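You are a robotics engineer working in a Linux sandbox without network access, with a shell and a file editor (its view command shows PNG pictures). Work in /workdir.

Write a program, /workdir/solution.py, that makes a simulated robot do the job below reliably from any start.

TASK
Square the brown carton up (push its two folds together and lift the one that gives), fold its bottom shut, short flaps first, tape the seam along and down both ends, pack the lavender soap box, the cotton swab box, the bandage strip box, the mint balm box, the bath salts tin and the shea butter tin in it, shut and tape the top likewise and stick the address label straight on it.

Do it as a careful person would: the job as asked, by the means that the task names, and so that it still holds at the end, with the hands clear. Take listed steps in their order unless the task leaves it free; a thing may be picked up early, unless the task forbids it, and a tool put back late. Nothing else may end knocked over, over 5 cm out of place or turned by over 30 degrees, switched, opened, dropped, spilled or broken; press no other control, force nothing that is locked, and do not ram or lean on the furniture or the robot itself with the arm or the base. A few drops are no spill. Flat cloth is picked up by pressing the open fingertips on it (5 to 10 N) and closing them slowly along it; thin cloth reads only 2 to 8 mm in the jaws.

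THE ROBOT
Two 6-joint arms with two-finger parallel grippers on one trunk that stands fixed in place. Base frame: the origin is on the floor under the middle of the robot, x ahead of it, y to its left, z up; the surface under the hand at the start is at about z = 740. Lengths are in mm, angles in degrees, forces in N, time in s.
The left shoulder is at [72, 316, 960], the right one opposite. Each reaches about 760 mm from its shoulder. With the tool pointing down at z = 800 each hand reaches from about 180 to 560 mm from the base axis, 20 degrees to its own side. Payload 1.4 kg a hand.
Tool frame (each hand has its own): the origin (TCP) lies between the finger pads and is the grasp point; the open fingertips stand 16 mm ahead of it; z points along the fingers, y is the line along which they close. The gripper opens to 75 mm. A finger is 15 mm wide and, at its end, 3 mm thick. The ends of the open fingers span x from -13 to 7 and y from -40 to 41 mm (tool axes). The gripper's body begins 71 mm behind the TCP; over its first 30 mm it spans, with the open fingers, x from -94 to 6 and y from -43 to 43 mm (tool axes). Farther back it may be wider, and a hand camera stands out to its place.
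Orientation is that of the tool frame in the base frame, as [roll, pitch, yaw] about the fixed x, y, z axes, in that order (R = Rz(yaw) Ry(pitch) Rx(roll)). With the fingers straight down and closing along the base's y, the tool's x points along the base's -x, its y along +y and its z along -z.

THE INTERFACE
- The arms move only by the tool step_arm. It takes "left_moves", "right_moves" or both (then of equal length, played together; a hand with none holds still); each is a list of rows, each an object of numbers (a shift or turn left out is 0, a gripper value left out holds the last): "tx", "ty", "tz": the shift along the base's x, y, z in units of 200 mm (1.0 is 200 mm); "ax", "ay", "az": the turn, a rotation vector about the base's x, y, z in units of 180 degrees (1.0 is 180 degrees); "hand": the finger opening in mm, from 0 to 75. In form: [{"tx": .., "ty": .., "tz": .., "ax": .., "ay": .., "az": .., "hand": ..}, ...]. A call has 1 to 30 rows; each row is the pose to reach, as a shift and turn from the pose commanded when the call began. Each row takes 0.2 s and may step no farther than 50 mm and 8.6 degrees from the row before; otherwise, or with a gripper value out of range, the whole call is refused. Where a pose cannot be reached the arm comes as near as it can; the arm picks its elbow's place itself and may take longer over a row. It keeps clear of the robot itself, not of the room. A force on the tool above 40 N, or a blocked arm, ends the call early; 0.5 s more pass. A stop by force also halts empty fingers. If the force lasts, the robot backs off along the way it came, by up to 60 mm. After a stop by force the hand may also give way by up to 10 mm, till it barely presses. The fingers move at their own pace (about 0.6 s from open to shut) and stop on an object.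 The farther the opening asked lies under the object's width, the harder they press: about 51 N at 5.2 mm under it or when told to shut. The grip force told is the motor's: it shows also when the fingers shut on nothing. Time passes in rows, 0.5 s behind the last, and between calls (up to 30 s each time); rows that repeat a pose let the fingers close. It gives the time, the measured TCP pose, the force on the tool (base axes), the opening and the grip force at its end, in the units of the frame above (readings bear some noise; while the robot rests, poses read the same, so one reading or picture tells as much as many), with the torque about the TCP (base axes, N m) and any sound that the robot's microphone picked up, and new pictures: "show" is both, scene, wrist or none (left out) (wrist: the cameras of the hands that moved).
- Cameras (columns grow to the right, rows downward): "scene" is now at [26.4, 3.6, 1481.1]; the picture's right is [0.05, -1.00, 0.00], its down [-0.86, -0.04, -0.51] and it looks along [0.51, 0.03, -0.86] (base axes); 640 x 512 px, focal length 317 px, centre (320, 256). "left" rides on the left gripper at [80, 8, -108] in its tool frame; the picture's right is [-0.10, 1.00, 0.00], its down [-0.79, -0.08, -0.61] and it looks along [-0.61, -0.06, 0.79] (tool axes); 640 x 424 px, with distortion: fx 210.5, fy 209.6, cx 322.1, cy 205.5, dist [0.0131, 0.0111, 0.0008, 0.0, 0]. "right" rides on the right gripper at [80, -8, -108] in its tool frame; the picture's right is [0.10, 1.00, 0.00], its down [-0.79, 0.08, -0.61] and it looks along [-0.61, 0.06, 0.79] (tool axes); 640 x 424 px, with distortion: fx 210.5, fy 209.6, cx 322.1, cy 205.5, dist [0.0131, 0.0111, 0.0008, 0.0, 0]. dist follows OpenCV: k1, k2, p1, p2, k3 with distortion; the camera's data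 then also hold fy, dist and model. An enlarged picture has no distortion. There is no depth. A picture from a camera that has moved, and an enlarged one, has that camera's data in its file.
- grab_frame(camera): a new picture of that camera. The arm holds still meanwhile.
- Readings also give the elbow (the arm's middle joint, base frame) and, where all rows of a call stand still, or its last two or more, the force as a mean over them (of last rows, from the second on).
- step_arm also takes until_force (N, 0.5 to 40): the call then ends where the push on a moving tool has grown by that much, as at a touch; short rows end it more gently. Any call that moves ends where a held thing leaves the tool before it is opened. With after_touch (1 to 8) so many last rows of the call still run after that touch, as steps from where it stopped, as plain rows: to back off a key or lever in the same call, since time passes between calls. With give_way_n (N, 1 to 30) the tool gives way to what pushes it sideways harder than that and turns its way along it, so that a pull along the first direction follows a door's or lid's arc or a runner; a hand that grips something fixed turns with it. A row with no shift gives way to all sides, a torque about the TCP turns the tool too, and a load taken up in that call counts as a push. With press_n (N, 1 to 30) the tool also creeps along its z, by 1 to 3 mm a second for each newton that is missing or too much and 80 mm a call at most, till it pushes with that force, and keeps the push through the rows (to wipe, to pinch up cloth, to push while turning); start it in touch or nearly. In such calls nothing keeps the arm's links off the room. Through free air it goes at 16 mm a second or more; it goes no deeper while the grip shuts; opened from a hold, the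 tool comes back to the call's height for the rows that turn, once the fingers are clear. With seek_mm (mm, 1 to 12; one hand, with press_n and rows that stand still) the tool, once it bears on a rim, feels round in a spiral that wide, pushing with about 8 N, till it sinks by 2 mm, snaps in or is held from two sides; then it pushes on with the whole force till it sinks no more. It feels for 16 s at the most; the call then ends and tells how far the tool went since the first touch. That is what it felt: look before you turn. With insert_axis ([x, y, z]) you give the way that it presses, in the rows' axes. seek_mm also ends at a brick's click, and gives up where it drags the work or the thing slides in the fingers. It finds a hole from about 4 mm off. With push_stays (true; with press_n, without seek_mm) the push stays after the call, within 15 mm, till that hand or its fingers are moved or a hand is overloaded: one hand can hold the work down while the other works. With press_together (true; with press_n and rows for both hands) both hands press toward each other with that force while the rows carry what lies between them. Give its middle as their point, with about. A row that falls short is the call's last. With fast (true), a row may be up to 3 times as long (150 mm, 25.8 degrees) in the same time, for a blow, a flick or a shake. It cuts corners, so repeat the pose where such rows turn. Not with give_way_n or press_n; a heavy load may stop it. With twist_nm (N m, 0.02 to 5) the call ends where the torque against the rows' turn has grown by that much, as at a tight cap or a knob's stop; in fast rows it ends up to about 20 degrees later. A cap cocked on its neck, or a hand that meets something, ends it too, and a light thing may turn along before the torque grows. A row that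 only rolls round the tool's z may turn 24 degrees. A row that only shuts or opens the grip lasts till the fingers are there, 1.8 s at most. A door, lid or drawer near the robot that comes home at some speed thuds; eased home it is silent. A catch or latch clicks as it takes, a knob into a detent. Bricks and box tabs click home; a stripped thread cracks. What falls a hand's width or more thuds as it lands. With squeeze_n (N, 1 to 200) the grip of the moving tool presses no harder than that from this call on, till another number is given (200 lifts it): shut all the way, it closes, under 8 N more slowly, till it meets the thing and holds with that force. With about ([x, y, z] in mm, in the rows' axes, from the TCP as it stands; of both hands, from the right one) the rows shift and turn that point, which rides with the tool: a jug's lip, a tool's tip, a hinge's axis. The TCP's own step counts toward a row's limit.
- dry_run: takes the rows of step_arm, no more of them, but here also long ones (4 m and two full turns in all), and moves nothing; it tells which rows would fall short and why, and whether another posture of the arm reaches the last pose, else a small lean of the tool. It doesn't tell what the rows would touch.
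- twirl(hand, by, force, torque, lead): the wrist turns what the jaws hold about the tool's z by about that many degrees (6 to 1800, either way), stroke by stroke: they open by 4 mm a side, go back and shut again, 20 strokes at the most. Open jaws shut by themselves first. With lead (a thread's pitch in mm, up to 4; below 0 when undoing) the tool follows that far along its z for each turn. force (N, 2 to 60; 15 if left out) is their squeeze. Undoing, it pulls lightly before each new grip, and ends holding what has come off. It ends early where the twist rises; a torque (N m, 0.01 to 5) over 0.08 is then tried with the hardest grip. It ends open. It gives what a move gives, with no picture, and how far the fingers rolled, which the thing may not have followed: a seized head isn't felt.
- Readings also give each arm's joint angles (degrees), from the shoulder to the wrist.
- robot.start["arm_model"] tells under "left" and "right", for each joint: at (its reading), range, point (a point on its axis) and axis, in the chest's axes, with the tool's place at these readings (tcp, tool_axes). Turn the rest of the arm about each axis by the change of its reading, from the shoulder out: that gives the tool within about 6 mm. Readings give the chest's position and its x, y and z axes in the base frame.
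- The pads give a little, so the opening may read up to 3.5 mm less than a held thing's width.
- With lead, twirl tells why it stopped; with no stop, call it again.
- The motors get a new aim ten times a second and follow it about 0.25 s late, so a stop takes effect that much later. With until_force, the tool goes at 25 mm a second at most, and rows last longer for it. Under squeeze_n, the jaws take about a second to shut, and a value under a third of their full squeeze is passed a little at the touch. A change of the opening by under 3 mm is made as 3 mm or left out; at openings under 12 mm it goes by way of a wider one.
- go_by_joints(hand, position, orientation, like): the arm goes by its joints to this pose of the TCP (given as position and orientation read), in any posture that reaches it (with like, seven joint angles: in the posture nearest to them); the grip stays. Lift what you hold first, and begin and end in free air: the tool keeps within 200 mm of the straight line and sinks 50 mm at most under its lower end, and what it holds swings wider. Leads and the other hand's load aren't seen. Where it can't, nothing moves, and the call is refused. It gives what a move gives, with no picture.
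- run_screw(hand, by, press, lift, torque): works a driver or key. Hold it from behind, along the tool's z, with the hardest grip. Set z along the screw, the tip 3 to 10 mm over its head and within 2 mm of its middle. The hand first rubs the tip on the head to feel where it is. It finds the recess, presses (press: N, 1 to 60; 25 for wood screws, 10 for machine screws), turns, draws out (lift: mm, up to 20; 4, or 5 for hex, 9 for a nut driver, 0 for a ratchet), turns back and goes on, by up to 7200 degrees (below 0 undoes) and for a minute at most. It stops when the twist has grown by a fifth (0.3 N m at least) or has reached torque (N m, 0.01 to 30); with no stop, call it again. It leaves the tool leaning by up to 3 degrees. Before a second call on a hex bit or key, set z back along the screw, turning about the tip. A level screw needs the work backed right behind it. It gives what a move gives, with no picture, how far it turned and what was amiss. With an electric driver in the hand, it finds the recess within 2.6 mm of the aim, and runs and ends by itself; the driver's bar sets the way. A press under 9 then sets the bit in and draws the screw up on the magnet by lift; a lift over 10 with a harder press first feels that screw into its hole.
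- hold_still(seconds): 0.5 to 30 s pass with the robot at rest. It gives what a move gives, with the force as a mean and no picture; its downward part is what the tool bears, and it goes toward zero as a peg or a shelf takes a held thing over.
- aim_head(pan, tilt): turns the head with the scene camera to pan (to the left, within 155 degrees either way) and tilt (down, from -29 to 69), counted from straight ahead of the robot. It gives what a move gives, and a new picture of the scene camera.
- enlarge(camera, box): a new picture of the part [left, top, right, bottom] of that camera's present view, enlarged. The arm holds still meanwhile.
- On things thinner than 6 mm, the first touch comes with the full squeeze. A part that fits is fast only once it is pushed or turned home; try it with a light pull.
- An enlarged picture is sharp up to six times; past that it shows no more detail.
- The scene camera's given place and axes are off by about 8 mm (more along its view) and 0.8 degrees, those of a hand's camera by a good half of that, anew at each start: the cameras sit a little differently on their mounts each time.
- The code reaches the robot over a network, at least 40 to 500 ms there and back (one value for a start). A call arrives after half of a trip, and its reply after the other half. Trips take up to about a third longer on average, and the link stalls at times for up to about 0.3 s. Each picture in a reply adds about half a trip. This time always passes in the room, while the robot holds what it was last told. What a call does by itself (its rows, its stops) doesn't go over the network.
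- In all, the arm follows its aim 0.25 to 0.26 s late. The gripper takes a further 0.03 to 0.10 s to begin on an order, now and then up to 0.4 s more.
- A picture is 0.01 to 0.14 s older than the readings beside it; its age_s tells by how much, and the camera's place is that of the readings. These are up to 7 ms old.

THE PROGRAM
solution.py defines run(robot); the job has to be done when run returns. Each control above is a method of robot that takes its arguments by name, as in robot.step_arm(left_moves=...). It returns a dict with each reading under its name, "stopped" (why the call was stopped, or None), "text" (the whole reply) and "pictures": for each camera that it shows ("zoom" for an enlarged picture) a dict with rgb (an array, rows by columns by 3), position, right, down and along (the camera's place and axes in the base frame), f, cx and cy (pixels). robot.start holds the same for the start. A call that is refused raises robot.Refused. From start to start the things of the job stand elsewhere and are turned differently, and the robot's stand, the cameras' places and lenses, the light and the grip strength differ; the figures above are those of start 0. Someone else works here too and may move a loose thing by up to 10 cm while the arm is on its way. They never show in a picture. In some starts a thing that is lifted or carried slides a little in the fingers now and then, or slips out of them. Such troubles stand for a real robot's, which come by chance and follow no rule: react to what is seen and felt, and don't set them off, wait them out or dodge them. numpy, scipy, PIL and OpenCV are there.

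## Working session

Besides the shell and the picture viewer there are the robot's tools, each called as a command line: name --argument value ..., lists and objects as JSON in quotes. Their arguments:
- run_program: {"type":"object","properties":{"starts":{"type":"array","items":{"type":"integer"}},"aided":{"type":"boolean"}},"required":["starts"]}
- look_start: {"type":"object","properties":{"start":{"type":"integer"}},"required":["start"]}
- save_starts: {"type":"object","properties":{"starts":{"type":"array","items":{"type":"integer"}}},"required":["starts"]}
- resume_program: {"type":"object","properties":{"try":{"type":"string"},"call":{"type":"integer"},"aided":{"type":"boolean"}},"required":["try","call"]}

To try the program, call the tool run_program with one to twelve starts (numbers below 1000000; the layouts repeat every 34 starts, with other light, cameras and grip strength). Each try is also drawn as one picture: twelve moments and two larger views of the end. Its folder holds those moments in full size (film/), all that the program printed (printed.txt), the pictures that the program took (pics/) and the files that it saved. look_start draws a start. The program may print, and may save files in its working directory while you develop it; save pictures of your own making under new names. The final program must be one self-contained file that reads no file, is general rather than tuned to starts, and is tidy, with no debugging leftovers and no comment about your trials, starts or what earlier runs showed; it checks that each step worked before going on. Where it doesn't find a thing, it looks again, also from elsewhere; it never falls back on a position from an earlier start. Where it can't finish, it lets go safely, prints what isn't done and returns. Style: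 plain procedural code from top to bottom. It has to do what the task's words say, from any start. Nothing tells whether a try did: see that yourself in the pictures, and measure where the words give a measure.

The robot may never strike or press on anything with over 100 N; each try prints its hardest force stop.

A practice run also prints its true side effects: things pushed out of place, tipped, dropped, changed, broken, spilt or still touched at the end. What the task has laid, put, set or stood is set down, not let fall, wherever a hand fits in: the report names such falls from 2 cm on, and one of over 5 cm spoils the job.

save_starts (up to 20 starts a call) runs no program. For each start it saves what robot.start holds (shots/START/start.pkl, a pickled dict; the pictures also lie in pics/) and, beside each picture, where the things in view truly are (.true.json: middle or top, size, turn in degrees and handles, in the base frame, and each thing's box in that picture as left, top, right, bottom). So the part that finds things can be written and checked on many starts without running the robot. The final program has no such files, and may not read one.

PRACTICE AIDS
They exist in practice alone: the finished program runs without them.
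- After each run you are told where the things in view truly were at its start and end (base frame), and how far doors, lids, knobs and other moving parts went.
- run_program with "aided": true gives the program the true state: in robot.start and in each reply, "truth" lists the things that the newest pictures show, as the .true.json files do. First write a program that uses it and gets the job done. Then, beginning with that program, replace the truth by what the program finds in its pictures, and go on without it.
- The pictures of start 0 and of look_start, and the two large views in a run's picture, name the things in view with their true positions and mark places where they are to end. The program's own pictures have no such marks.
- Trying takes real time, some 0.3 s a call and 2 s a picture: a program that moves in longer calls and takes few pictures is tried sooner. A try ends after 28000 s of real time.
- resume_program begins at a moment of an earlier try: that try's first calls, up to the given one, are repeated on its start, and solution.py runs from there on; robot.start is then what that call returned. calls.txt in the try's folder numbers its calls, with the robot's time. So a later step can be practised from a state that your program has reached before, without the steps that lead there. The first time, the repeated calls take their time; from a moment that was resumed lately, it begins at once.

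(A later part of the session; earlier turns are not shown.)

```bash
cd /workdir/src; cat a_kin.py b_motion.py
```

```text
"""Squares up a flat carton, shuts and tapes its bottom, packs six toiletries, shuts and tapes its top and labels it."""
import cv2
import numpy as np
from scipy.optimize import least_squares
from scipy.spatial.transform import Rotation

TABLE = 740.0
X, Y, Z = np.eye(3)
SIDE = {'left': 1.0, 'right': -1.0}
state = {}


class Trouble(Exception):
    """A step that has not worked and cannot be put right."""


# ---------------------------------------------------------------- geometry

def vec(*a):
    return np.array(a, float)


def norm(v):
    return float(np.linalg.norm(v))


def unit(v):
    return v / norm(v)


def cs(deg):
    return np.cos(np.radians(deg)), np.sin(np.radians(deg))


def wrapped(deg, period=360):
    return (deg + period / 2) % period - period / 2


def bearing(v):
    return np.degrees(np.arctan2(v[1], v[0]))


def level(p, z):
    return vec(p[0], p[1], z)


def from_rotvec(deg):
    return cv2.Rodrigues(np.radians(deg))[0]


def rotvec(R):
    return np.degrees(Rotation.from_matrix(R).as_rotvec())


def rot(axis, deg):
    return from_rotvec(unit(axis) * deg)


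def frame(yaw):
    """The long axis (u, to the right) and the short axis (v, away) of a thing that is turned by yaw."""
    c, s = cs(yaw)
    return vec(c, s, 0), vec(-s, c, 0)


def spot(box, along=0.0, across=0.0, height=0.0):
    """A point given in the axes of a box, which is a place and a yaw."""
    u, v = frame(box[1])
    return box[0] + along * u + across * v + height * Z


def partway(a, b, t):
    return a[0] + (b[0] - a[0]) * t, a[1] + (b[1] - a[1]) * t


def close_to(a, b, mm, deg):
    return norm((a[0] - b[0])[:2]) < mm and abs(wrapped(a[1] - b[1], 180)) < deg


def tool_axes(z, x):
    """The tool's orientation with the fingers along z and the camera's side toward x."""
    z = unit(z)
    x = unit(x - z * (x @ z))
    return np.column_stack([x, np.cross(z, x), z])


def slant(lean, yaw):
    """Fingers that lean from straight down toward the bearing yaw, the camera behind them."""
    d = frame(yaw)[0]
    return tool_axes(cs(lean)[1] * d - cs(lean)[0] * Z, -cs(lean)[0] * d - cs(lean)[1] * Z)


def up(target, h):
    return target[0] + h * Z, target[1]


def between(a, b, t):
    return a[0] + (b[0] - a[0]) * t, from_rotvec(rotvec(b[1] @ a[1].T) * t) @ a[1]


# ---------------------------------------------------------------- the arms

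LO, HI = vec(-148, -88, 2, -88, 2, -118), vec(173, 118, 175, 88, 178, 118)
SHOULDER_OUT, UPPER, FORE, FORE_OFF, WRIST, HAND = 20.0, 264.0, 245.0, 60.0, 73.7, vec(43.5, 0, 166.5)
STIFFNESS = vec(200, 350, 225, 14, 12, 10)
FINGERTIP = vec(0, 0, 16)
DOWN = slant(0, 0)
PARK = {hand: (vec(200, 520 * s, 1020), DOWN) for hand, s in SIDE.items()}
# An arm's errors: six joint offsets, the shift and the turn of its base, and the sag of its wrist.
AS_READ = np.zeros(13)


def arm_base(hand, errors):
    return vec(60, 300 * SIDE[hand], 960) + errors[6:9], from_rotvec(errors[9:12])


def chain(hand, q, errors=None):
    """Shoulder, elbow, the two wrist joints, TCP and tool axes for six motor angles."""
    errors = state['errors'][hand] if errors is None else errors
    s, (base, R) = SIDE[hand], arm_base(hand, errors)
    q = q + errors[:6]
    R = R @ rot(Z, -s * q[0])
    shoulder = base + R @ vec(SHOULDER_OUT, 0, 0)
    R = R @ rot(Y, q[1])
    elbow = shoulder + R @ vec(0, 0, UPPER)
    R = R @ rot(Y, q[2])
    wrist = elbow + R @ vec(-FORE_OFF, 0, FORE)
    R = R @ rot(Y, q[3] + errors[12] * cs(q[1:4].sum())[1])
    heel = wrist + R @ vec(0, 0, WRIST)
    R = R @ rot(X, -s * (q[4] - 90)) @ rot(Z, -s * q[5])
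    return shoulder, elbow, wrist, heel, heel + R @ HAND, R


def solve_arm(hand, target, errors=None):
    """The motor angles for a TCP pose, and the least distance to a joint limit in degrees (below 0: out of reach)."""
    errors = state['errors'][hand] if errors is None else errors
    s, (base, B) = SIDE[hand], arm_base(hand, errors)
    w = (target[0] - target[1] @ HAND - base) @ B
    A = rot(Z, -bearing(w)) @ B.T @ target[1]
    side = -np.degrees(np.arcsin(np.clip(A[1, 2], -1, 1)))
    pitch = wrapped(np.degrees(np.arctan2(A[0, 2], A[2, 2])) - 135) + 135
    roll = bearing(((rot(Y, pitch) @ rot(X, side)).T @ A)[:, 0])
    r, h = np.hypot(w[0], w[1]) - SHOULDER_OUT - WRIST * cs(pitch)[1], w[2] - WRIST * cs(pitch)[0]
    fore, reach = np.hypot(FORE, FORE_OFF), np.hypot(r, h)
    bend = np.arccos(np.clip((reach ** 2 - UPPER ** 2 - fore ** 2) / (2 * UPPER * fore), -1, 1))
    q2 = np.degrees(np.arctan2(r, h) - np.arctan2(fore * np.sin(bend), UPPER + fore * np.cos(bend)))
    q3 = np.degrees(bend + np.arctan2(FORE_OFF, FORE))
    q4 = pitch - errors[12] * cs(pitch)[1] - q2 - q3
    q = vec(-s * bearing(w), q2, q3, q4, 90 - s * side, -s * roll) - errors[:6]
    return q, min(np.min(q - LO), np.min(HI - q), (UPPER + fore - 6 - reach) / 1.5)


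def margin(hand, target):
    return solve_arm(hand, target)[1]


def eased(hand, target, spare=1.5):
    """The pose with the least change of the tool's roll and lean that the arm can reach."""
    (p, R), (q, room) = target, solve_arm(hand, target)
    if room >= spare:
        return target
    R = R @ rot(Z, SIDE[hand] * (q[5] - np.clip(q[5], LO[5] + spare + 1, HI[5] - spare - 1)))
    axis = np.cross(p - arm_base(hand, AS_READ)[0], Z)
    for lean in np.arange(0, 70, 0.5):
        for sign in (1, -1):
            if margin(hand, (p, rot(axis, sign * lean) @ R)) >= spare:
                return p, rot(axis, sign * lean) @ R
    return target


def braced(hand, target, loads):
    """The command that brings the soft arm onto the target under loads, given as (place, force on the tool)."""
    p, R = eased(hand, target)
    q = solve_arm(hand, (p, R))[0]
    moved = [chain(hand, q + 0.01 * e)[4:] for e in np.eye(6)]
    p, R = chain(hand, q)[4:]
    work = [sum(f @ (a + B @ R.T @ (place - p) - place) for place, f in loads) for a, B in moved]
    torque = np.array(work) / np.radians(0.01) / 1000
    return chain(hand, q - np.degrees(torque / STIFFNESS))[4:]


def tip_pose(place, R, point=FINGERTIP):
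    return place - R @ point, R


def pushing(hand, place, R, push):
    """The command with which the fingertips stay at a place and push with the given force."""
    return braced(hand, tip_pose(place, R), [(place, -push)])


# ---------------------------------------------------------------- moving

def motor_angles(hand):
    now = state['now']
    R = Rotation.from_euler('xyz', now[hand + '_orientation'], degrees=True).as_matrix()
    return solve_arm(hand, (vec(*now[hand + '_position']), R), AS_READ)[0]


def pose(hand):
    """Where the TCP truly is."""
    return chain(hand, motor_angles(hand))[4:]


def aim(hand):
    """Where the TCP was last told to be."""
    return chain(hand, state['aim'][hand])[4:]


def tip(hand):
    p, R = pose(hand)
    return p + R @ FINGERTIP


def gap(hand):
    return float(state['now'][hand + '_finger_gap'])


def begin(robot):
    state.update(now=robot.start, errors={hand: AS_READ for hand in SIDE}, camera_error=np.zeros(6), heard='')
    state['aim'] = {hand: motor_angles(hand) for hand in SIDE}


def wait(robot, seconds):
    state['now'] = robot.hold_still(seconds=seconds)


def play(robot, rows, grips=None, **options):
    """Sends true poses, a list for each hand, in calls of 30 rows at most. Gives the reason if the arms were stopped."""
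    angles = {hand: [solve_arm(hand, target)[0] for target in poses] for hand, poses in rows.items()}
    for first in range(0, len(next(iter(rows.values()))), 30):
        moves = {}
        for hand in rows:
            p0, R0 = chain(hand, state['aim'][hand], AS_READ)[4:]
            moves[hand + '_moves'] = []
            for q in angles[hand][first:first + 30]:
                p, R = chain(hand, q, AS_READ)[4:]
                row = dict(zip(('tx', 'ty', 'tz', 'ax', 'ay', 'az'), np.r_[(p - p0) / 200, rotvec(R @ R0.T) / 180].tolist()))
                if grips and hand in grips:
                    row['hand'] = float(np.clip(grips[hand], 0, 75))
                moves[hand + '_moves'].append(row)
        now = state['now'] = robot.step_arm(**moves, **options)
        state['heard'] += str(now.get('heard', ''))
        stopped = now['stopped'] or next((key for key in now if 'out of reach' in key), None)
        for hand in rows:
            state['aim'][hand] = motor_angles(hand) if stopped else angles[hand][first:first + 30][-1]
        called(now, stopped)  # dbg
        if stopped:
            return stopped
    return None


def round_by_wrist(hand, a, b):
    """Eight poses from a to b. A wide turn goes the way that the wrist's joints allow."""
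    qa, qb = solve_arm(hand, a)[0], solve_arm(hand, b)[0]
    if norm(rotvec(b[1] @ a[1].T)) < 50 and abs(qa[5] - qb[5]) < 90:
        return [between(a, b, t) for t in np.arange(1, 9) / 8]
    return [(a[0] + (b[0] - a[0]) * t, chain(hand, qa + (qb - qa) * t)[5]) for t in np.arange(1, 8) / 8] + [b]


def steps(a, b, mm, deg):
    return max(norm(b[0] - a[0]) / mm, norm(rotvec(b[1] @ a[1].T)) / deg, 1e-3)


def move(robot, left=None, right=None, mm=35.0, deg=7.0, rest=0, grips=None, **options):
    """Moves one hand or both through a pose or a list of poses, by mm and deg a row; two lists are played in step."""
    ways = {hand: [aim(hand)] + [eased(hand, target) for target in (way if isinstance(way, list) else [way])]
            for hand, way in (('left', left), ('right', right)) if way is not None}
    count = max(len(way) for way in ways.values())
    for hand, way in ways.items():
        way += way[-1:] * (count - len(way))
        ways[hand] = way[:1] + [target for a, b in zip(way, way[1:]) for target in round_by_wrist(hand, a, b)]
    legs = 8 * (count - 1)
    length = np.cumsum([0] + [max(steps(way[i], way[i + 1], mm, deg) for way in ways.values()) for i in range(legs)])
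    rows = {hand: [aim(hand)] for hand in ways}
    for u in np.interp(np.linspace(0, length[-1], int(np.ceil(length[-1])) + 1)[1:], length, np.arange(legs + 1)):
        i = min(int(u), legs - 1)
        ends = {hand: (rows[hand][-1], eased(hand, between(way[i], way[i + 1], u - i), 1.0)) for hand, way in ways.items()}
        parts = int(np.ceil(max(steps(a, b, 47, 8.1) for a, b in ends.values())))
        for hand, (a, b) in ends.items():
            rows[hand] += [between(a, b, (k + 1) / parts) for k in range(parts)]
    return play(robot, {hand: poses[1:] + poses[-1:] * rest for hand, poses in rows.items()}, grips, **options)


def move_both(robot, pose_of, way, **options):
    """Moves both hands through the poses that pose_of(hand, *w) gives for each w of the way."""
    return move(robot, **{hand: [pose_of(hand, *w) for w in way] for hand in SIDE}, **options)


def grip(robot, hand, opening, **options):
    play(robot, {hand: [aim(hand)] * 2}, {hand: opening}, **options)
    return gap(hand)


def lag(hand, most=45.0):
    """The shift and turn by which the command leads the hand."""
    (p, R), (pa, Ra) = pose(hand), aim(hand)
    k = most / max(most, norm(pa - p))
    return k * (pa - p), k * rotvec(Ra @ R.T)


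def shifted(target, bias):
    return target[0] + bias[0], from_rotvec(bias[1]) @ target[1]


def lead(robot, most=45.0, left=None, right=None, **options):
    """Moves like move(), the command leading by as much as the hand has lagged so far."""
    ways = {hand: [shifted(eased(hand, target), lag(hand, most)) for target in (way if isinstance(way, list) else [way])]
            for hand, way in (('left', left), ('right', right)) if way is not None}
    return move(robot, **ways, **options)


def bear_down(robot, hand, place, R, force):
    """Presses the fingertips on a level face; gives their place as felt."""
    for _ in range(2):
        move(robot, **{hand: pushing(hand, place, R, -force * Z)}, mm=7, rest=1)
        place = level(place, tip(hand)[2])
    return place


def park(robot, *hands):
    """Takes the hands up and out of the head camera's way."""
    move(robot, **{hand: [up(aim(hand), max(0, 1020 - aim(hand)[0][2])), PARK[hand]] for hand in hands or SIDE}, mm=45, deg=8)
```

```bash
cd /workdir/src; cat c_vision.py d_calib.py e_things.py
```

```text
# ---------------------------------------------------------------- seeing

def corrected(picture, error):
    """A picture of the head camera with its place (eye) and axes (right, down, along) put right."""
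    axes = from_rotvec(error[3:]) @ np.column_stack([picture[k] for k in ('right', 'down', 'along')])
    return {**picture, 'eye': picture['position'] + error[:3], 'axes': axes}


def project(view, points):
    d = (points - view['eye']) @ view['axes']
    return d[..., :2] / d[..., 2:] * view['f'] + [view['cx'] - 0.5, view['cy'] - 0.5]


def sighted(view, pixel, z):
    """The point at height z that a pixel shows."""
    ray = view['axes'] @ vec(pixel[0] + 0.5 - view['cx'], pixel[1] + 0.5 - view['cy'], view['f'])
    return view['eye'] + ray * (z - view['eye'][2]) / ray[2]


def px_per_mm(view, point):
    return view['f'] / ((point - view['eye']) @ view['axes'][:, 2])


def look_wide(robot, pan=0, tilt=56):
    state['now'] = robot.aim_head(pan=pan, tilt=tilt)
    state['wide'] = state['now']['pictures']['scene']
    return corrected(state['wide'], state['camera_error'])


def look(robot, point, half):
    """An enlarged picture that reaches half mm to either side of a point."""
    wide = corrected(state['wide'], state['camera_error'])
    size = min(half * px_per_mm(wide, point), 319) * vec(1, 0.8)
    middle = np.clip(project(wide, point), size, vec(640, 512) - size)
    reply = robot.enlarge(camera='scene', box=[int(a) for a in (*(middle - size), *(middle + size))])
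    looked(reply)  # dbg
    return corrected(reply['pictures']['zoom'], state['camera_error'])


def colours(view, points):
    """The colours that a picture shows at an array (rows, columns, 3) of points."""
    return cv2.remap(view['rgb'], project(view, points).astype('f4'), None, cv2.INTER_LINEAR)


def hsv(rgb):
    """Hue in degrees, saturation and brightness from 0 to 1."""
    return cv2.cvtColor(rgb.astype('f4') / 255, cv2.COLOR_RGB2HSV).transpose(2, 0, 1)


def patch(centre, yaw, length, width, step=2.0):
    """A level grid of points about a centre."""
    u, v = frame(yaw)
    a, b = (np.arange(-size / 2, size / 2 + 0.01, step) for size in (length, width))
    return centre + a[:, None, None] * u + b[None, :, None] * v


def ring(*corners):
    return list(zip(corners, corners[1:] + corners[:1]))


def rectangle(length, width, z, along=0.0, across=0.0):
    return ring(*[(along + a * length / 2, across + b * width / 2, z) for a, b in ((-1, -1), (1, -1), (1, 1), (-1, 1))])


def circle(radius, z, along=0.0, across=0.0):
    return ring(*[(along + 1.02 * radius * cs(a)[0], across + 1.02 * radius * cs(a)[1], z) for a in range(0, 360, 30)])


def edge_scores(view, image, pieces, places, yaw, reach):
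    """For each place of a thing, how clearly the picture shows its edges there, from 0 to 1."""
    points = pieces @ rot(Z, yaw).T
    ends = project(view, points[:, [0, -1]] + places.mean(0))
    across = (ends[:, 1] - ends[:, 0])[:, ::-1] * vec(1, -1)
    across *= reach / np.linalg.norm(across, axis=1, keepdims=True)
    pixels = project(view, places[:, None, None] + points)
    sides = [cv2.remap(image, (pixels + s * across[:, None]).reshape(len(places), -1, 2).astype('f4'), None,
                       cv2.INTER_LINEAR, borderMode=cv2.BORDER_REPLICATE) for s in (-1, 1)]
    contrast = np.linalg.norm((sides[0] - sides[1]).reshape(*pixels.shape[:3], 3).mean(2), axis=2)
    return (contrast / (contrast + 0.15)).mean(1)


def fit_edges(view, edges, place, yaw, mm, deg):
    """Slides a thing's edges by up to mm (one figure, or one for x and y each) and turns them by up to deg about a guess,
    till they lie on those in the picture. Gives place, yaw and score."""
    pieces = []
    for a, b in np.array(edges, float):
        n = int(np.ceil(norm(b - a) / 45))
        pieces += list(np.linspace(a, b, 6 * n + 2)[1:-1].reshape(n, 6, 3))
    pieces, place, mm = np.array(pieces), level(place, 0), mm * np.ones(2)
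    per_mm, scale = np.degrees(1 / np.linalg.norm(pieces[..., :2], axis=2).max()), px_per_mm(view, place + pieces.mean((0, 1)))
    picture, best = np.log(view['rgb'].astype('f4') + 12), [(0, place, yaw)]
    for step, keep in ((4, 5), (1.4, 2), (0.5, 1)):
        blur = max(0.8, 0.45 * step * scale)
        image, found = cv2.GaussianBlur(picture, (0, 0), blur), []
        grid = np.stack(np.meshgrid(*[step * np.arange(-n, n + 1) for n in np.ceil(mm / step - 0.2)], 0), -1).reshape(-1, 3)
        for _, p, a in best:
            for turn in np.linspace(-deg, deg, 2 * int(deg / step / per_mm + 0.9) + 1):
                scores = edge_scores(view, image, pieces, p + grid, a + turn, 1.5 * blur)
                found += [(float(scores[i]), p + grid[i], a + turn) for i in np.argsort(-scores)[:12]]
        best = []
        for f in sorted(found, key=lambda f: -f[0]):
            if len(best) < keep and all(norm(f[1] - b[1]) + abs(f[2] - b[2]) / per_mm > 2.5 * step for b in best):
                best.append(f)
        mm, deg = step * (mm > 0), step * per_mm * (deg > 0)
    return best[0][1], best[0][2], best[0][0]


# ---------------------------------------------------------------- calibration

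TABLE_DEPTH, TABLE_WIDTH = 860.0, 1196.0
FINGER = np.array([(x, y, z) for z, xs, ys in ((16, (-4.5, 6), (0, 3.3)), (-14, (-32, 5.3), (0, 8))) for x in xs for y in ys])
# The left hand's poses in front of the head camera (place, lean, bearing, roll); the right hand's mirror them.
SHOWS = ((470, 440, 930, 85, -30, 45), (300, 200, 1080, 85, -30, 45), (220, 200, 930, 65, -60, 45),
         (380, 0, 930, 85, -60, 45), (380, -100, 930, 85, -90, 45), (220, -100, 1080, 85, -120, 0),
         (300, -100, 930, 65, -120, 0), (220, 0, 930, 65, -120, 0), (220, 100, 930, 65, -90, 0),
         (220, 100, 1080, 65, -90, 0), (470, 440, 1000, 65, -30, -90), (380, 440, 1000, 45, -30, -90))
# What to expect of the head camera's error and of each arm's, and by how much they may differ from that.
USUAL = np.r_[np.zeros(6), [0, 0.7, 0, 0, 0, 0, 0, 0, -3, 0, -1.3, 0, 0.75] * 2]
SPREAD = np.r_[5, 5, 8, 0.6, 0.6, 0.6, [0.7, 0.7, 0.7, 2, 2, 3, 7, 1.5, 1, 0.2, 0.3, 0.1, 0.15] * 2]


def table_edges(left, near, far):
    """Each edge of the table: the way across it, the way along it, where it lies, and its two ends."""
    right = left - TABLE_WIDTH
    return (Y, X, left, near, far), (Y, X, right, near, far), (X, Y, near, right, left), (X, Y, far, right, left)


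def find_table_edges(view, table, reach):
    """Pixels on the table's edges, each with the number of its edge."""
    seen = []
    for i, (across, along, offset, first, last) in enumerate(table_edges(*table)):
        piece = [(TABLE * Z - 60 * along, TABLE * Z + 60 * along)]
        for s in np.linspace(first + 80, last - 80, 7):
            place, _, score = fit_edges(view, piece, offset * across + s * along, 0, reach * across[:2], 0)
            if score > 0.5:
                seen.append((i, project(view, level(place, TABLE))))
    return seen


def finger_marks(target, opening):
    p, R = target
    return np.array([p + R @ vec(-2, s * (opening / 2 + 2), 6) for s in (-1, 1)])


def find_fingers(view, target, opening, reach):
    """The pixels of the two finger marks, found by the fingers' outlines; None where these do not show."""
    outlines = []
    for s in (-1, 1):
        points = target[0] + (FINGER + opening / 2 * Y) * vec(1, s, 1) @ target[1].T
        pixels = project(view, points)
        hull = cv2.convexHull(pixels.astype('f4'), returnPoints=False).ravel()
        outlines.append(np.array([(points[i], points[j]) for i, j in ring(*hull)
                                  if min(i, j) < 4 and norm(pixels[i] - pixels[j]) > 2.5 * px_per_mm(view, points[0])]))
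    centre, seen = level(target[0], 0), []
    place, turn, _ = fit_edges(view, np.vstack(outlines) - centre, centre, 0, reach, 6)
    for outline, mark in zip(outlines, finger_marks(target, opening)):
        foot = level(mark, 0)
        found, _, score = fit_edges(view, outline - foot, place + rot(Z, turn) @ (foot - centre), turn, 4, 3)
        if score < 0.66:
            return None
        seen.append(project(view, level(found, mark[2])))
    return np.array(seen)


def fit_errors(wide, shows):
    """Finds the errors of the head camera and of both arms from the table's edges and the pictures of the fingers.
    Gives the least number of pictures of one hand that agree with them."""
    def arm(x, hand):
        return x[6:19] if hand == 'left' else x[19:32]

    def misfit(x):
        rows = []
        for hand, q, opening, picture, seen in fingers:
            view, target = corrected(picture, x[:6]), chain(hand, q, arm(x, hand))[4:]
            a, b = (project(view, finger_marks(target, opening)) - seen) / px_per_mm(view, target[0])
            rows += [*(a + b) / 1.5, *(a - b) / 0.55]
        view, edges = corrected(wide, x[:6]), table_edges(*x[32:])
        rows += [(sighted(view, pixel, TABLE) @ edges[i][0] - edges[i][2]) / (1.0 if i < 2 else 3.0) for i, pixel in table]
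        return np.r_[rows, (x[:32] - USUAL) / SPREAD]
    middle = fit_edges(wide, rectangle(TABLE_DEPTH, TABLE_WIDTH, TABLE), vec(720, 0), 0, 150, 0)[0]
    x = np.r_[USUAL, middle[1] + TABLE_WIDTH / 2, middle[0] - TABLE_DEPTH / 2, middle[0] + TABLE_DEPTH / 2]
    for reach in (36, 8):
        table = find_table_edges(corrected(wide, x[:6]), x[32:], reach + 8)
        fingers = [(hand, q, opening, picture, find_fingers(corrected(picture, x[:6]), chain(hand, q, arm(x, hand))[4:], opening, reach))
                   for hand, q, opening, picture in shows]
        fingers = [f for f in fingers if f[-1] is not None]
        for loss in ('soft_l1', 'cauchy'):
            x = least_squares(misfit, x, loss=loss, f_scale=2, x_scale=np.r_[SPREAD, 5, 5, 5], max_nfev=25).x
    state.update(camera_error=x[:6], errors={hand: arm(x, hand) for hand in SIDE})
    agree = np.abs(misfit(x)[:4 * len(fingers)]).reshape(-1, 4).max(1) < 4
    say('errors', x[:6], x[6:19], x[19:32], x[32:], len(table))  # dbg
    return min(sum(ok for ok, f in zip(agree, fingers) if f[0] == hand) for hand in SIDE)


def calibrate(robot):
    """The motors' readings and the head camera's given place are both off: the camera watches the open fingers to put that right."""
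    park(robot)
    wide, shows = look_wide(robot), []
    for lift in (0, 25):
        for hand, s in SIDE.items():
            for x, y, z, lean, yaw, roll in SHOWS:
                target = tip_pose(vec(x, s * y, z + lift), slant(lean, s * yaw) @ rot(Z, s * roll))
                move(robot, **{hand: target}, mm=45, deg=8, rest=2, grips={hand: 75})
                shows.append((hand, motor_angles(hand), gap(hand), look(robot, pose(hand)[0], 110)))
            park(robot, hand)
        if fit_errors(wide, shows) >= 7:
            return
    raise Trouble('the head camera does not make out the fingers')


# ---------------------------------------------------------------- finding things

BOARD, FEEDER_TOP, GUN_LEVEL = TABLE + 9, TABLE + 84, TABLE + 38
LABEL = (114, 76)
# Each item: its size, its range of hues, and the saturation that it has at least.
ITEMS = {'lavender soap box': ((75, 50, 28), (250, 320), 0.25), 'cotton swab box': ((75, 50, 30), (178, 225), 0.3),
         'bandage strip box': ((70, 45, 26), (15, 43), 0.75), 'mint balm box': ((70, 40, 34), (105, 165), 0.45),
         'bath salts tin': ((46, 46, 48), (-40, 15), 0.3), 'shea butter tin': ((50, 50, 34), (42, 72), 0.65)}
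LENGTH, WIDTH, FLAP = 224, 154, 76
BOTTOM_UP, UPRIGHT = 172, 98
# The carton's shapes. Lying: its size along u, along v and upward. Standing: the height of the upper flaps' hinges,
# and the angles of the short and the long flaps.
LYING = {'flat': (382, 248, 8), 'tube': (222, 248, 158), 'one end shut': (222, 174, 158)}
OPEN, CREASED, FOLDED, SHUT = (0, 0), (70, 0), (90, 51), (90, 90)


def search(robot, what, finder, centre, half):
    """Looks about a place till the finder makes the thing out; each time it looks farther round, and with the head turned."""
    for pan, more in ((None, 0), (None, 100), (12, 160), (-12, 160)):
        if pan is not None:
            look_wide(robot, pan, 60)
        found = finder(look(robot, centre, half + more), more)
        if pan is not None:
            look_wide(robot)
        if found is not None:
            return found
    raise Trouble(f'{what} is not to be seen')


def colour_share(view, points, hues, saturation):
    """For each point, how well it has the given colour, from 0 to 1."""
    h, s, _ = hsv(colours(view, points))
    return ((h - hues[0]) % 360 < hues[1] - hues[0]) * np.clip(s / saturation, 0, 1) ** 3


def colour_spots(view, centre, half, hues, saturation):
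    """The three places about a centre where a colour stands out most."""
    grid = patch(centre, 0, 2 * half, 2 * half)
    share = colour_share(view, grid, hues, saturation)
    spots = cv2.GaussianBlur(share, (0, 0), 7) - cv2.GaussianBlur(share, (0, 0), 25)
    peaks = (spots == cv2.dilate(spots, np.ones((21, 21)))) & (spots > 0.1)
    return grid[peaks][np.argsort(-spots[peaks])[:3]]


def solid(view, box, size, floor):
    """The edges of a box or tin that the camera can see, those of its top first."""
    foot = np.array(circle(size[0] / 2, floor) if size[0] == size[1] else rectangle(*size[:2], floor))
    eye, rise = (view['eye'] - level(box[0], 0)) @ rot(Z, box[1]), size[2] * Z
    faces = [size[2] > 20 and unit(np.cross(b - a, rise)) @ unit(eye - a) > 0.06 for a, b in foot]
    return [*(foot + rise), *foot[faces], *[(a, a + rise) for i, (a, _) in enumerate(foot) if faces[i] != faces[i - 1]]]


def item_in(view, name, centre, half, floor=BOARD):
    """Place and yaw of an item that stands within half mm of a centre, or None."""
    size, hues, saturation = ITEMS[name]
    fits = []
    for seed in colour_spots(view, level(centre, floor + 0.6 * size[2]), half, hues, saturation):
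        for guess, turn in [(0, 0)] if size[0] == size[1] else [(yaw, 15) for yaw in range(0, 180, 30)]:
            place, yaw, score = fit_edges(view, solid(view, (seed, guess), size, floor), seed, guess, 28, turn)
            share = np.mean([colour_share(view, patch(level(place, floor + h * size[2]), yaw, 0.7 * size[0], 0.7 * size[1]), hues, saturation)
                             for h in (0.2, 0.9)])
            fits.append((score * min(1, 0.7 + share), place, yaw, share))
    score, place, yaw, share = max(fits, key=lambda f: f[0], default=(0, None, None, 0))
    noted(name, place, yaw, score, share)  # dbg
    return (place, yaw) if score > 0.52 and share > 0.04 else None


def find_item(robot, name, near, half):
    return search(robot, 'the ' + name, lambda view, more: item_in(view, name, near, half + more), level(near, BOARD + 30), half + 40)


def find_label(robot, near, half):
    """Place and yaw of the label on its feeder."""
    def finder(view, more):
        place, yaw, score = fit_edges(view, rectangle(*LABEL, FEEDER_TOP), near, 0, half + more, 12)
        _, saturation, _ = hsv(colours(view, patch(level(place, FEEDER_TOP), yaw, LABEL[0] - 10, LABEL[1] - 10)))
        noted('address label', place, yaw - 90, score)  # dbg
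        return (level(place, FEEDER_TOP), yaw) if score > 0.75 and np.median(saturation) < 0.2 else None
    return search(robot, 'the label', finder, level(near, FEEDER_TOP), half + 80)


GUN_EDGES = rectangle(125, 22, GUN_LEVEL + 17, 2.5) + circle(53, GUN_LEVEL + 24, 129, 27) + circle(36, GUN_LEVEL + 24, 129, 27)


def handle_shows(view, gun):
    """Whether the free end of the gun's red handle is just where it should be."""
    red = [colour_share(view, patch(spot(gun, along, 0, 17), gun[1], length, 14), (-20, 15), 0.5).mean() for along, length in ((-35, 36), (-98, 16))]
    say('  handle', *red)  # dbg
    return red[0] > 0.75 and red[1] < 0.3


def find_gun(robot, near, yaw):
    """Place of the middle of the gun's handle, and the bearing from there to its head."""
    def finder(view, more):
        place, turn, score = fit_edges(view, GUN_EDGES, near, yaw, 50 + more / 1.5, 12 + more / 4)
        red = colour_share(view, patch(level(place, GUN_LEVEL + 17), turn, 90, 12), (-20, 15), 0.5).mean()
        noted('red tape gun', place + rot(Z, turn) @ vec(93, 17, 0), turn, score, red)  # dbg
        return (level(place, GUN_LEVEL), turn) if score > 0.55 and red > 0.5 else None
    return search(robot, 'the tape gun', finder, level(near, GUN_LEVEL) + 70 * frame(yaw)[0], 210)


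def carton_edges(view, box, shape):
    if shape == 'flat':
        slots = [((x, 50 * end, TABLE + 8), (x, 122 * end, TABLE + 8)) for x in (-40, -34) for end in (-1, 1)]
        return solid(view, box, LYING[shape], TABLE) + slots
    if shape in LYING:
        return solid(view, box, LYING[shape], TABLE)
    height, (short, long) = shape
    edges = solid(view, box, (LENGTH, WIDTH, height), TABLE)
    hinges, edges = edges[:4], edges[4:]
    for (a, b), angle, lower in zip(hinges, (long, short) * 2, (0, 4) * 2):
        a, b = a + 4 * unit(b - a) - lower * Z, b - 4 * unit(b - a) - lower * Z
        flap = FLAP * (cs(angle)[0] * Z + cs(angle)[1] * unit(np.cross(Z, b - a)))
        edges += [(a, b)] * (angle > 30) + [(a, a + flap), (a + flap, b + flap), (b + flap, b)] * (angle < 65)
    return edges


def carton_in(view, shape, box, mm, deg, shear=0.0):
    """The carton's place and yaw near a guess, and how well the shape fits. Shear shifts its back wall along u."""
    for reach in ((mm, deg), (4, 2)):
        edges = np.array(carton_edges(view, box, shape))
        edges[..., 0] += shear * (edges[..., 2] - TABLE if shape in LYING else edges[..., 1]) / WIDTH
        place, yaw, score = fit_edges(view, edges, *box, *reach)
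        box = level(place, TABLE), yaw
    return box, score


def find_carton(robot, shape, mm=50, deg=16):
    """Looks where the carton has got to, and keeps that in mind."""
    def finder(view, more):
        box, score = max((carton_in(view, shape, state['carton'], mm + more / 2, deg + more / 5, shear)
                          for shear in ((0,) if shape in LYING else (0, 8))), key=lambda fit: fit[1])
        noted(shape, *box, score)  # dbg
        return box if score > (0.4 if shape == 'flat' else 0.46) else None
    height = LYING[shape][2] if shape in LYING else shape[0] + FLAP
    state['carton'] = search(robot, 'the carton', finder, spot(state['carton'], height=height / 2), 220 + mm)
    return state['carton']
```

```bash
cd /workdir/src; cat f_square.py g_shut.py h_tape.py
```

```text
# ---------------------------------------------------------------- squaring the carton up and turning it over

def leaning(hand, yaw, lean):
    """Fingers that point down and lean out to the hand's own side of the carton, the camera toward the robot."""
    v = frame(yaw)[1]
    return rot(v, -SIDE[hand] * lean) @ tool_axes(-Z, -v)


def slide_flat(robot):
    """Slides the flat carton under two fingertips to where both its folds have room."""
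    def press(hand, t, height, down, drag=0):
        place = spot(partway(box, goal, t), 3 - 90 * SIDE[hand], -25, 12 + height)
        return pushing(hand, place, leaning(hand, -90, 35), drag * unit(goal[0] - box[0]) - down * Z)
    label = state['label'][0]
    goal = vec(min(490, label[0] + 15), label[1] + 418, TABLE), -90
    for _ in range(4):
        box = find_carton(robot, 'flat', 130, 28)
        if close_to(box, goal, 14, 4):
            return
        move_both(robot, press, [(0, 170, 0), (0, 30, 0)], grips={'left': 0, 'right': 0})
        see('hover')  # dbg
        move_both(robot, press, [(0, -2, 0), (0, -2, 6)], mm=8)
        move_both(robot, press, [(t, -2, 6, 5) for t in np.linspace(0, 1, 5)] + [(1, -2, 6, 3)], mm=12, rest=1)
        hands('dragged')  # dbg
        move_both(robot, press, [(1, -3, 0), (1, 50, 0)], mm=12)
        park(robot)
        state['carton'] = goal
    raise Trouble('the flat carton does not slide')


def open_tube(robot, box, shift=115):
    """Pushes the two folds together, lifts the right one and bends the tube past square, so that it springs back to square."""
    u, v = frame(box[1])

    def left(off, height, lean, down=0, push=0, slide=0):
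        return pushing('left', spot(box, slide - 191 - off, 0, height), leaning('left', box[1], lean), push * u - down * Z)

    def right(angle, push, slide=0, off=0):
        along = 35 + slide + off + 154 * cs(angle)[0] + np.interp(angle, [0, 90, 135], [2, 5, 24])
        height = 154 * cs(angle)[1] + np.interp(angle, [0, 40, 90, 135], [2, -8, -18, -16])
        way = -rot(v, -angle * np.interp(angle, [90, 135], [0.2, 0.45])) @ u
        return pushing('right', spot(box, along, 0, height), leaning('right', box[1], np.interp(angle, [10, 60], [6, 20])), push * way)
    move(robot, left=[left(6, h, 22) for h in (120, 20)], right=[up(right(0, 0, off=12), h) for h in (120, 20)], grips={'left': 0, 'right': 0})
    move(robot, left=[left(6, 0, 22), left(6, -2, 22, 6)], right=right(0, 0, off=12), mm=6, rest=1)
    hands('down')  # dbg
    move(robot, right=right(0, 3, -8), mm=6)
    move(robot, left=left(6, -1, 22, 5, 23), right=right(0, 24, -8), mm=6, rest=1)
    hands('squeezed')  # dbg
    move(robot, right=right(9, 24, -8), mm=3, rest=1)
    hands('9'); see('9')  # dbg
    stages = ((20, 19), (35, 11), (50, 7), (68, 5))
    move(robot, left=[left(6, -1, 22, 5, f) for _, f in stages], right=[right(a, f, -8) for a, f in stages], mm=7, rest=1)
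    hands('68'); see('68')  # dbg
    move(robot, left=[left(4, 14, 22, 0, 4), left(0, 14, 30, 0, 4, 0.6 * shift), left(0, 14, 55, 0, 4, shift)],
         right=[right(68, 4, -6), right(68, 4, 0.6 * shift), right(72, 4, shift)], mm=10, deg=4, rest=1)
    move(robot, left=left(2, 9, 55, 0, 6, shift), right=[right(a, 6, shift) for a in (75, 90, 105)], mm=8, rest=1)
    move(robot, right=[right(a, 7, shift) for a in (120, 135)], mm=8, rest=1)
    hands('135'); see('135')  # dbg
    wait(robot, 8)
    move(robot, left=left(8, 10, 55, slide=shift), right=[right(120, 3, shift), right(100, 0, shift, 4), right(85, 0, shift, 20)], mm=10)
    move(robot, left=[left(40, 30, 55, slide=shift), left(110, 200, 40, slide=shift)], right=up(right(85, 0, shift, 60), 130))
    park(robot)
    state['carton'] = spot(box, shift - 77), box[1]


def square_up(robot):
    for _ in range(3):
        slide_flat(robot)
        open_tube(robot, state['carton'])
        view = look(robot, spot(state['carton'], height=80), 260)
        fits = {shear: carton_in(view, 'tube', state['carton'], 40, 12, shear) for shear in (-30, -15, 0, 15, 30, 60)}
        shear = max(fits, key=lambda shear: fits[shear][1])
        say('shear', shear, [100 * f[1] for f in fits.values()], creases()); noted('tube', *fits[shear][0], fits[shear][1])  # dbg
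        if fits[shear][1] > 0.6:
            state['carton'] = fits[shear][0]
            return
    raise Trouble('the carton does not open')


def stand_up(robot, depth, goal):
    """The left hand takes the lying carton by its upper near flap and stands it on its far end, at the goal."""
    box = state['carton']
    edges = (spot(box, 0, depth / 2), box[1]), (spot(goal, 8, -80), goal[1])

    def hold(t, turn, tool_turn, back=0, lift=0):
        edge, yaw = partway(*edges, t)
        u, v = frame(yaw)
        R = rot(u, -tool_turn) @ tool_axes(u + v, -u)
        return edge + rot(u, -turn) @ ((22 - depth) * v + 154 * Z - 15 * u) - back * R[:, 2] + lift * Z, R
    move(robot, left=[hold(0, 0, 24, 70, 70), hold(0, 0, 14, 55, 4)], grips={'left': 50}, rest=1)
    move(robot, left=hold(0, 0, 14, 0, 4), mm=12, rest=1)
    hands('at flap', ['left'])  # dbg
    held = grip(robot, 'left', 0, squeeze_n=30)
    hands('gripped', ['left']); see('gripped')  # dbg
    way = [hold(min(1, 1.4 * t), 86 * t, max(14, 86 * t), 0, 28 * min(1, 4 * t, 4.3 - 4 * t)) for t in np.linspace(0.1, 1, 10)]
    move(robot, left=way, mm=15, deg=4)
    move(robot, left=hold(1, 90, 86, 0, -5), mm=6, rest=1)
    state['carton'] = goal
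    hands('down', ['left']); see('down')  # dbg
    grip(robot, 'left', 40)
    move(robot, left=hold(1, 90, 86, 70), mm=15)
    park(robot, 'left')


def closing_place():
    """Where the carton stands best for shutting it, clear of the card, the boards and the table's edge."""
    label = state['label'][0]
    return vec(np.clip(470, label[0] - 100, label[0] - 5), max(-30, label[1] + 342), TABLE), -66


def stand_bottom_up(robot):
    stand_up(robot, 246, closing_place())
    find_carton(robot, (BOTTOM_UP, OPEN))
    say('goal', *closing_place(), creases())  # dbg


# ---------------------------------------------------------------- folding the flaps

def lid_of(box, height):
    """The carton's place at the level of its upper hinges, and its yaw."""
    return spot(box, height=height), box[1]


def crease_short_flaps(robot, height):
    """Bends both short flaps well in at once, so that the carton stays put and they stay leaning in."""
    lid = lid_of(state['carton'], height)
    u, v = frame(lid[1])

    def push(hand, angle):
        inward, (c, s) = SIDE[hand] * u, cs(angle)
        place = lid[0] - 4 * Z - 110 * inward + np.interp(angle, [30, 90], [62, 54]) * (c * Z + s * inward) + 5 * (s * Z - c * inward)
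        return tip_pose(place, tool_axes(cs(32)[1] * inward - cs(32)[0] * Z + 0.25 * v, -inward))
    move(robot, **{hand: [up(push(hand, -25), 60), push(hand, -20)] for hand in SIDE}, grips={'left': 0, 'right': 0})
    for angles in ((-5, 8, 18), (28, 40), (52, 64), (78, 92), (106, 118)):
        lead(robot, **{hand: [push(hand, angle) for angle in angles] for hand in SIDE}, mm=8)
    hands('creased'); see('creased')  # dbg
    wait(robot, 6)
    move(robot, **{hand: [push(hand, angle) for angle in (100, 70, 40)] + [up(push(hand, 40), 90)] for hand in SIDE}, mm=20)
    park(robot)
    find_carton(robot, (height, CREASED), 30, 10)
    say(creases())  # dbg


def fold_long_flaps(robot, height):
    """The right hand's sloping side holds down what is folded, while the left takes each long flap by its end and rolls it in."""
    lid = lid_of(state['carton'], height)
    u, v = frame(lid[1])

    def press(above, across=22, along=0):
        R = tool_axes(cs(50)[0] * rot(Z, -6) @ -u - cs(50)[1] * Z, Z)
        return tip_pose(spot(lid, along, across, above), R, vec(-51, 0, -20))

    def flap(side, angle, back=0, down=0):
        turn, (c, s) = rot(u, side * angle), cs(30 if side > 0 else 21)
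        R = turn @ tool_axes(c * u - s * Z, -Z)
        return spot(lid, -98, side * 75, -down) + turn @ (56 * Z) - back * R[:, 2], R
    near, far = -1, 1
    move(robot, right=[press(160), press(100)], left=[flap(near, 0, 90, -90), flap(near, 0, 50)], grips={'left': 40})
    move(robot, right=press(25), left=flap(near, 0), mm=12, rest=1)
    grip(robot, 'left', 0, squeeze_n=35)
    move(robot, right=press(-12), mm=6, rest=1)
    hands('pressed'); see('pressed')  # dbg
    move(robot, left=[flap(near, angle, down=3) for angle in np.linspace(0, 48, 7)], mm=6, deg=4, rest=1)
    hands('near 48'); see('near 48')  # dbg
    move(robot, right=press(75), mm=12)
    move(robot, left=[flap(near, angle, down=4) for angle in np.linspace(48, 76, 4)], right=press(75, -35, 30), mm=10, deg=4, rest=1)
    move(robot, right=press(8, -35, 30), mm=8, rest=1)
    hands('taken'); see('taken')  # dbg
    grip(robot, 'left', 12)
    move(robot, left=flap(near, 76, 45, 4), mm=10)
    move(robot, right=press(-5, -35, 30), mm=6, rest=1)
    move(robot, left=[flap(near, 50, 70, -20), flap(far, 0, 70, -10), flap(far, 0, 45)], grips={'left': 40})
    move(robot, left=flap(far, 0), mm=12, rest=1)
    grip(robot, 'left', 0)
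    hands('far gripped'); see('far gripped')  # dbg
    move(robot, left=[flap(far, angle, down=3) for angle in np.linspace(0, 60, 7)], mm=6, deg=4, rest=20)
    hands('far 60'); see('far 60')  # dbg
    move(robot, right=press(70, -35, 30), mm=12)
    move(robot, right=press(70, 0, 35), grips={'right': 44}, rest=1)
    move(robot, right=press(28, 0, 35), mm=8, rest=1)
    grip(robot, 'left', 12)
    move(robot, left=flap(far, 60, 45, 3), mm=10)
    move(robot, right=press(-8, 0, 35), mm=6, rest=1)
    hands('both flat'); see('both flat')  # dbg
    wait(robot, 6)
    move(robot, right=press(100, 0, 35), left=up(flap(far, 60, 70), 80), mm=15)
    park(robot)
    find_carton(robot, (height, FOLDED), 30, 10)
    say(creases())  # dbg


def twist(robot, height, goal):
    """Turns and shifts the standing carton between two fingertips that bear on the middles of its end walls."""
    box = state['carton']

    def touch(hand, t, off, above=-30, push=0):
        now, s = partway(box, goal, t), SIDE[hand]
        u, v = frame(now[1])
        R = rot(v, -18) @ tool_axes(-Z, -v) if hand == 'left' else rot(u, 28) @ tool_axes(-Z, -u)
        return pushing(hand, spot(now, -s * (118 + off), 0, height + above), R, s * push * u)
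    move_both(robot, touch, [(0, 30, 120), (0, 22)], grips={'left': 0, 'right': 0}, mm=25)
    move_both(robot, touch, [(t, 0, -30, 4 if height == BOTTOM_UP else 7) for t in np.linspace(0, 1, 6)], mm=7, rest=2)
    hands('twisted')  # dbg
    move_both(robot, touch, [(1, 22)], mm=10)
    move_both(robot, touch, [(1, 30, 120)], mm=25)
    park(robot)
    state['carton'] = goal


def bring_to(robot, shape, goal, mm=15, deg=4):
    for _ in range(3):
        if close_to(state['carton'], goal, mm, deg):
            return
        twist(robot, shape[0], goal)
        find_carton(robot, shape)
        say('goal', *goal)  # dbg
    if not close_to(state['carton'], goal, 2 * mm, 2 * deg):
        raise Trouble('the carton does not slide')


def taping_place():
    place = closing_place()[0]
    return place, np.interp(place[1], [-30, 25], [-38, -30])


# ---------------------------------------------------------------- taping

# In the gun's axes: x from the handle to the head, z upward as it lies.
ROLLER, GUN_MIDDLE, GUN_WEIGHT = vec(235, -34, 0), vec(108, 16, 0), 4.2


def gun_hold(origin, G, flipped, weight=GUN_WEIGHT, force=np.zeros(3)):
    """The command for the right hand on the gun's handle, under the gun's weight and a force on its roller.
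    Flipped: with the hand's camera toward the gun's head, which is how it can tape."""
    target = origin + G @ vec(52 if flipped else 25, 0, -4), G @ tool_axes(-Z, X if flipped else -X)
    return braced('right', target, [(origin + G @ GUN_MIDDLE, -weight * Z), (origin + G @ ROLLER, force)])


def over_gun(gun, flipped, height, weight=0):
    return gun_hold(gun[0] + height * Z, rot(Z, gun[1]), flipped, weight)


def holds_gun():
    return 16 < gap('right') < 28


def take_gun(robot, flipped):
    sure = False
    for _ in range(5):
        gun = state['gun']
        move(robot, right=[over_gun(gun, flipped, 130), over_gun(gun, flipped, 55)], grips={'right': 56}, rest=1)
        if sure or handle_shows(look(robot, gun[0], 120), gun):
            move(robot, right=over_gun(gun, flipped, 0), mm=12, rest=1)
            grip(robot, 'right', 0, squeeze_n=200)
            if holds_gun():
                move(robot, right=[over_gun(gun, flipped, h, GUN_WEIGHT) for h in (3, 45)], mm=12, rest=1)
                if holds_gun():
                    return
            hands('no gun', ['right'])  # dbg
            grip(robot, 'right', 56)
        park(robot, 'right')
        state['gun'] = find_gun(robot, *gun)
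        sure = close_to(state['gun'], gun, 4, 3)
    raise Trouble('the tape gun does not stay in the hand')


def lay_gun(robot, gun, flipped):
    move(robot, right=[over_gun(gun, flipped, h, GUN_WEIGHT) for h in (110, 50)], mm=18, deg=5, rest=1)
    move(robot, right=[over_gun(gun, flipped, 4, GUN_WEIGHT), over_gun(gun, flipped, 0)], mm=8, rest=2)
    grip(robot, 'right', 56)
    move(robot, right=over_gun(gun, flipped, 70), mm=20)
    park(robot, 'right')
    state['gun'] = find_gun(robot, *gun)


def turning_place():
    """Where the gun can lie crosswise on its board, so that the hand can take it the other way round."""
    label, yaw = state['label']
    return level(label + rot(Z, yaw) @ vec(-142, 163, 0), GUN_LEVEL), yaw - 90


def fetch_gun(robot):
    take_gun(robot, False)
    state.setdefault('gun home', state['gun'])
    move(robot, right=over_gun(state['gun'], False, 110, GUN_WEIGHT), mm=15)
    lay_gun(robot, turning_place(), False)
    take_gun(robot, True)
    move(robot, right=over_gun(state['gun'], True, 190, GUN_WEIGHT), mm=15, rest=2)


def return_gun(robot):
    move(robot, right=over_gun(turning_place(), True, 190, GUN_WEIGHT), mm=25, deg=6)
    lay_gun(robot, turning_place(), True)
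    take_gun(robot, False)
    move(robot, right=over_gun(state['gun'], False, 110, GUN_WEIGHT), mm=15)
    lay_gun(robot, state['gun home'], False)


def hold_flaps(robot, top):
    """The left hand's open fingertips press both long flaps shut, near their left end."""
    place, R = spot(top, -74), slant(30, top[1])
    move(robot, left=[tip_pose(place + h * Z, R) for h in (130, 60)], grips={'left': 58})
    move(robot, left=[pushing('left', place + h * Z, R, -f * Z) for h, f in ((35, 0), (20, 6), (5, 12))], mm=7)
    bear_down(robot, 'left', place, R, 16)
    hands('holding', ['left']); see('holding')  # dbg


def tape_seam(robot, height):
    """Rolls the tape up the right end, along the seam and down the left end, and tips the gun onto its blade."""
    top = lid_of(state['carton'], height + 2)
    u, v = frame(top[1])
    axes, trim = np.column_stack([u, v, Z]), np.zeros(3)

    def roller():
        p, R = pose('right')
        return (p + R @ tool_axes(-Z, X).T @ (ROLLER - vec(52, 0, -4)) - top[0]) @ axes

    def command(along, above, lean, force_u=0, force_z=0):
        G = rot(v, -lean) @ np.column_stack([-Z, u, -v])
        return gun_hold(top[0] + axes @ (vec(along, 0, above) + trim) - G @ ROLLER, G, True, force=force_u * u + force_z * Z)

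    def roll(*way, free=(0, 1, 0), mm=8):
        move(robot, right=[command(*w) for w in way], mm=mm, deg=3, rest=1)
        trim[:] = np.clip(trim + 0.7 * vec(*free) * (vec(way[-1][0], 0, way[-1][1]) - roller()), -15, 15)
        say('   roller', way[-1], roller(), trim)  # dbg
        return roller()
    hold_flaps(robot, top)
    state['heard'] = ''
    move(robot, right=[command(180, 90, 0), command(180, 20, 0)], mm=20, deg=5)
    roll((150, -56, 0), mm=15, free=(1, 1, 1))
    roll((140, -56, 0), free=(1, 1, 1))
    wall = roll((122, -56, 0, 4))[0]
    wall = roll((wall, -56, 0, 7))[0]
    see('wall', spot(top, 120), 150); say(DBG['truth'].get('red tape gun'))  # dbg
    roll((wall, -15, 0, 7, -2))
    for above in range(-6, 35, 5):
        along, _, face = roll((wall - 3, above, 0, 2.5, -2))
        if along < wall - 9:
            break
    along, _, face = roll((along, face - 3, 0, 2, 8))
    face = roll((along - 6, face, 0, 2, 9))[2]
    see('top', spot(top, 100), 150)  # dbg
    roll((wall - 70, face, 0, 2, 9), free=(1, 1, 0))
    roll((wall - 114, face, 5, 2, 9), free=(1, 1, 0))
    place, R = spot(top, -40, 63), slant(55, -82)
    move(robot, left=[up(pose('left'), h) for h in (0, 25)], mm=12)
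    move(robot, left=[tip_pose(spot(top, -90, 60, 35), slant(45, -65)), tip_pose(place + 12 * Z, R)], grips={'left': 0}, mm=20)
    move(robot, left=tip_pose(place - 2 * Z, R), mm=6)
    place = bear_down(robot, 'left', place, R, 20)
    hands('aside'); see('aside', top[0], 180)  # dbg
    end = wall / 2 - 186
    face = roll((-30, face, 20, 2, 9), (-60, face, 40, 2, 9), free=(1, 1, 0))[2]
    face = roll((-85, face, 54, 2, 9), free=(1, 1, 0))[2]
    roll((end + 24, face, 54, 2, 9), free=(1, 1, 0))
    roll((end + 16, face, 54, 2, 2), (end, face - 2, 54, 2, 1), (end - 6, face - 14, 54, 1, 1), (end - 4, face - 28, 54, 0, 2))
    move(robot, left=pushing('left', place, R, -20 * Z - 4 * u), mm=6)
    end = roll((end, face - 28, 54, -4, 2), free=(0, 1, 1))[0]
    roll((end, face - 28, 54, -7, 2))
    see('last wall', spot(top, -100), 150)  # dbg
    roll((end, face - 72, 52, -7, 2))
    for lean in (44, 37, 30, 23):
        roll((end, face - 72, lean, -5, 0))
        if 'snap' in state['heard']:
            break
    move(robot, left=pushing('left', place, R, -18 * Z), right=command(-170, -50, 35), mm=8)
    move(robot, right=[command(-180, 50, 35), command(-60, 70, 5)], mm=20, deg=5)
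    move(robot, left=[tip_pose(tip('left') + h * Z, R) for h in (0, 25)], mm=10)
    move(robot, left=[tip_pose(tip('left') + 90 * Z + 80 * Y, R), PARK['left']])
```

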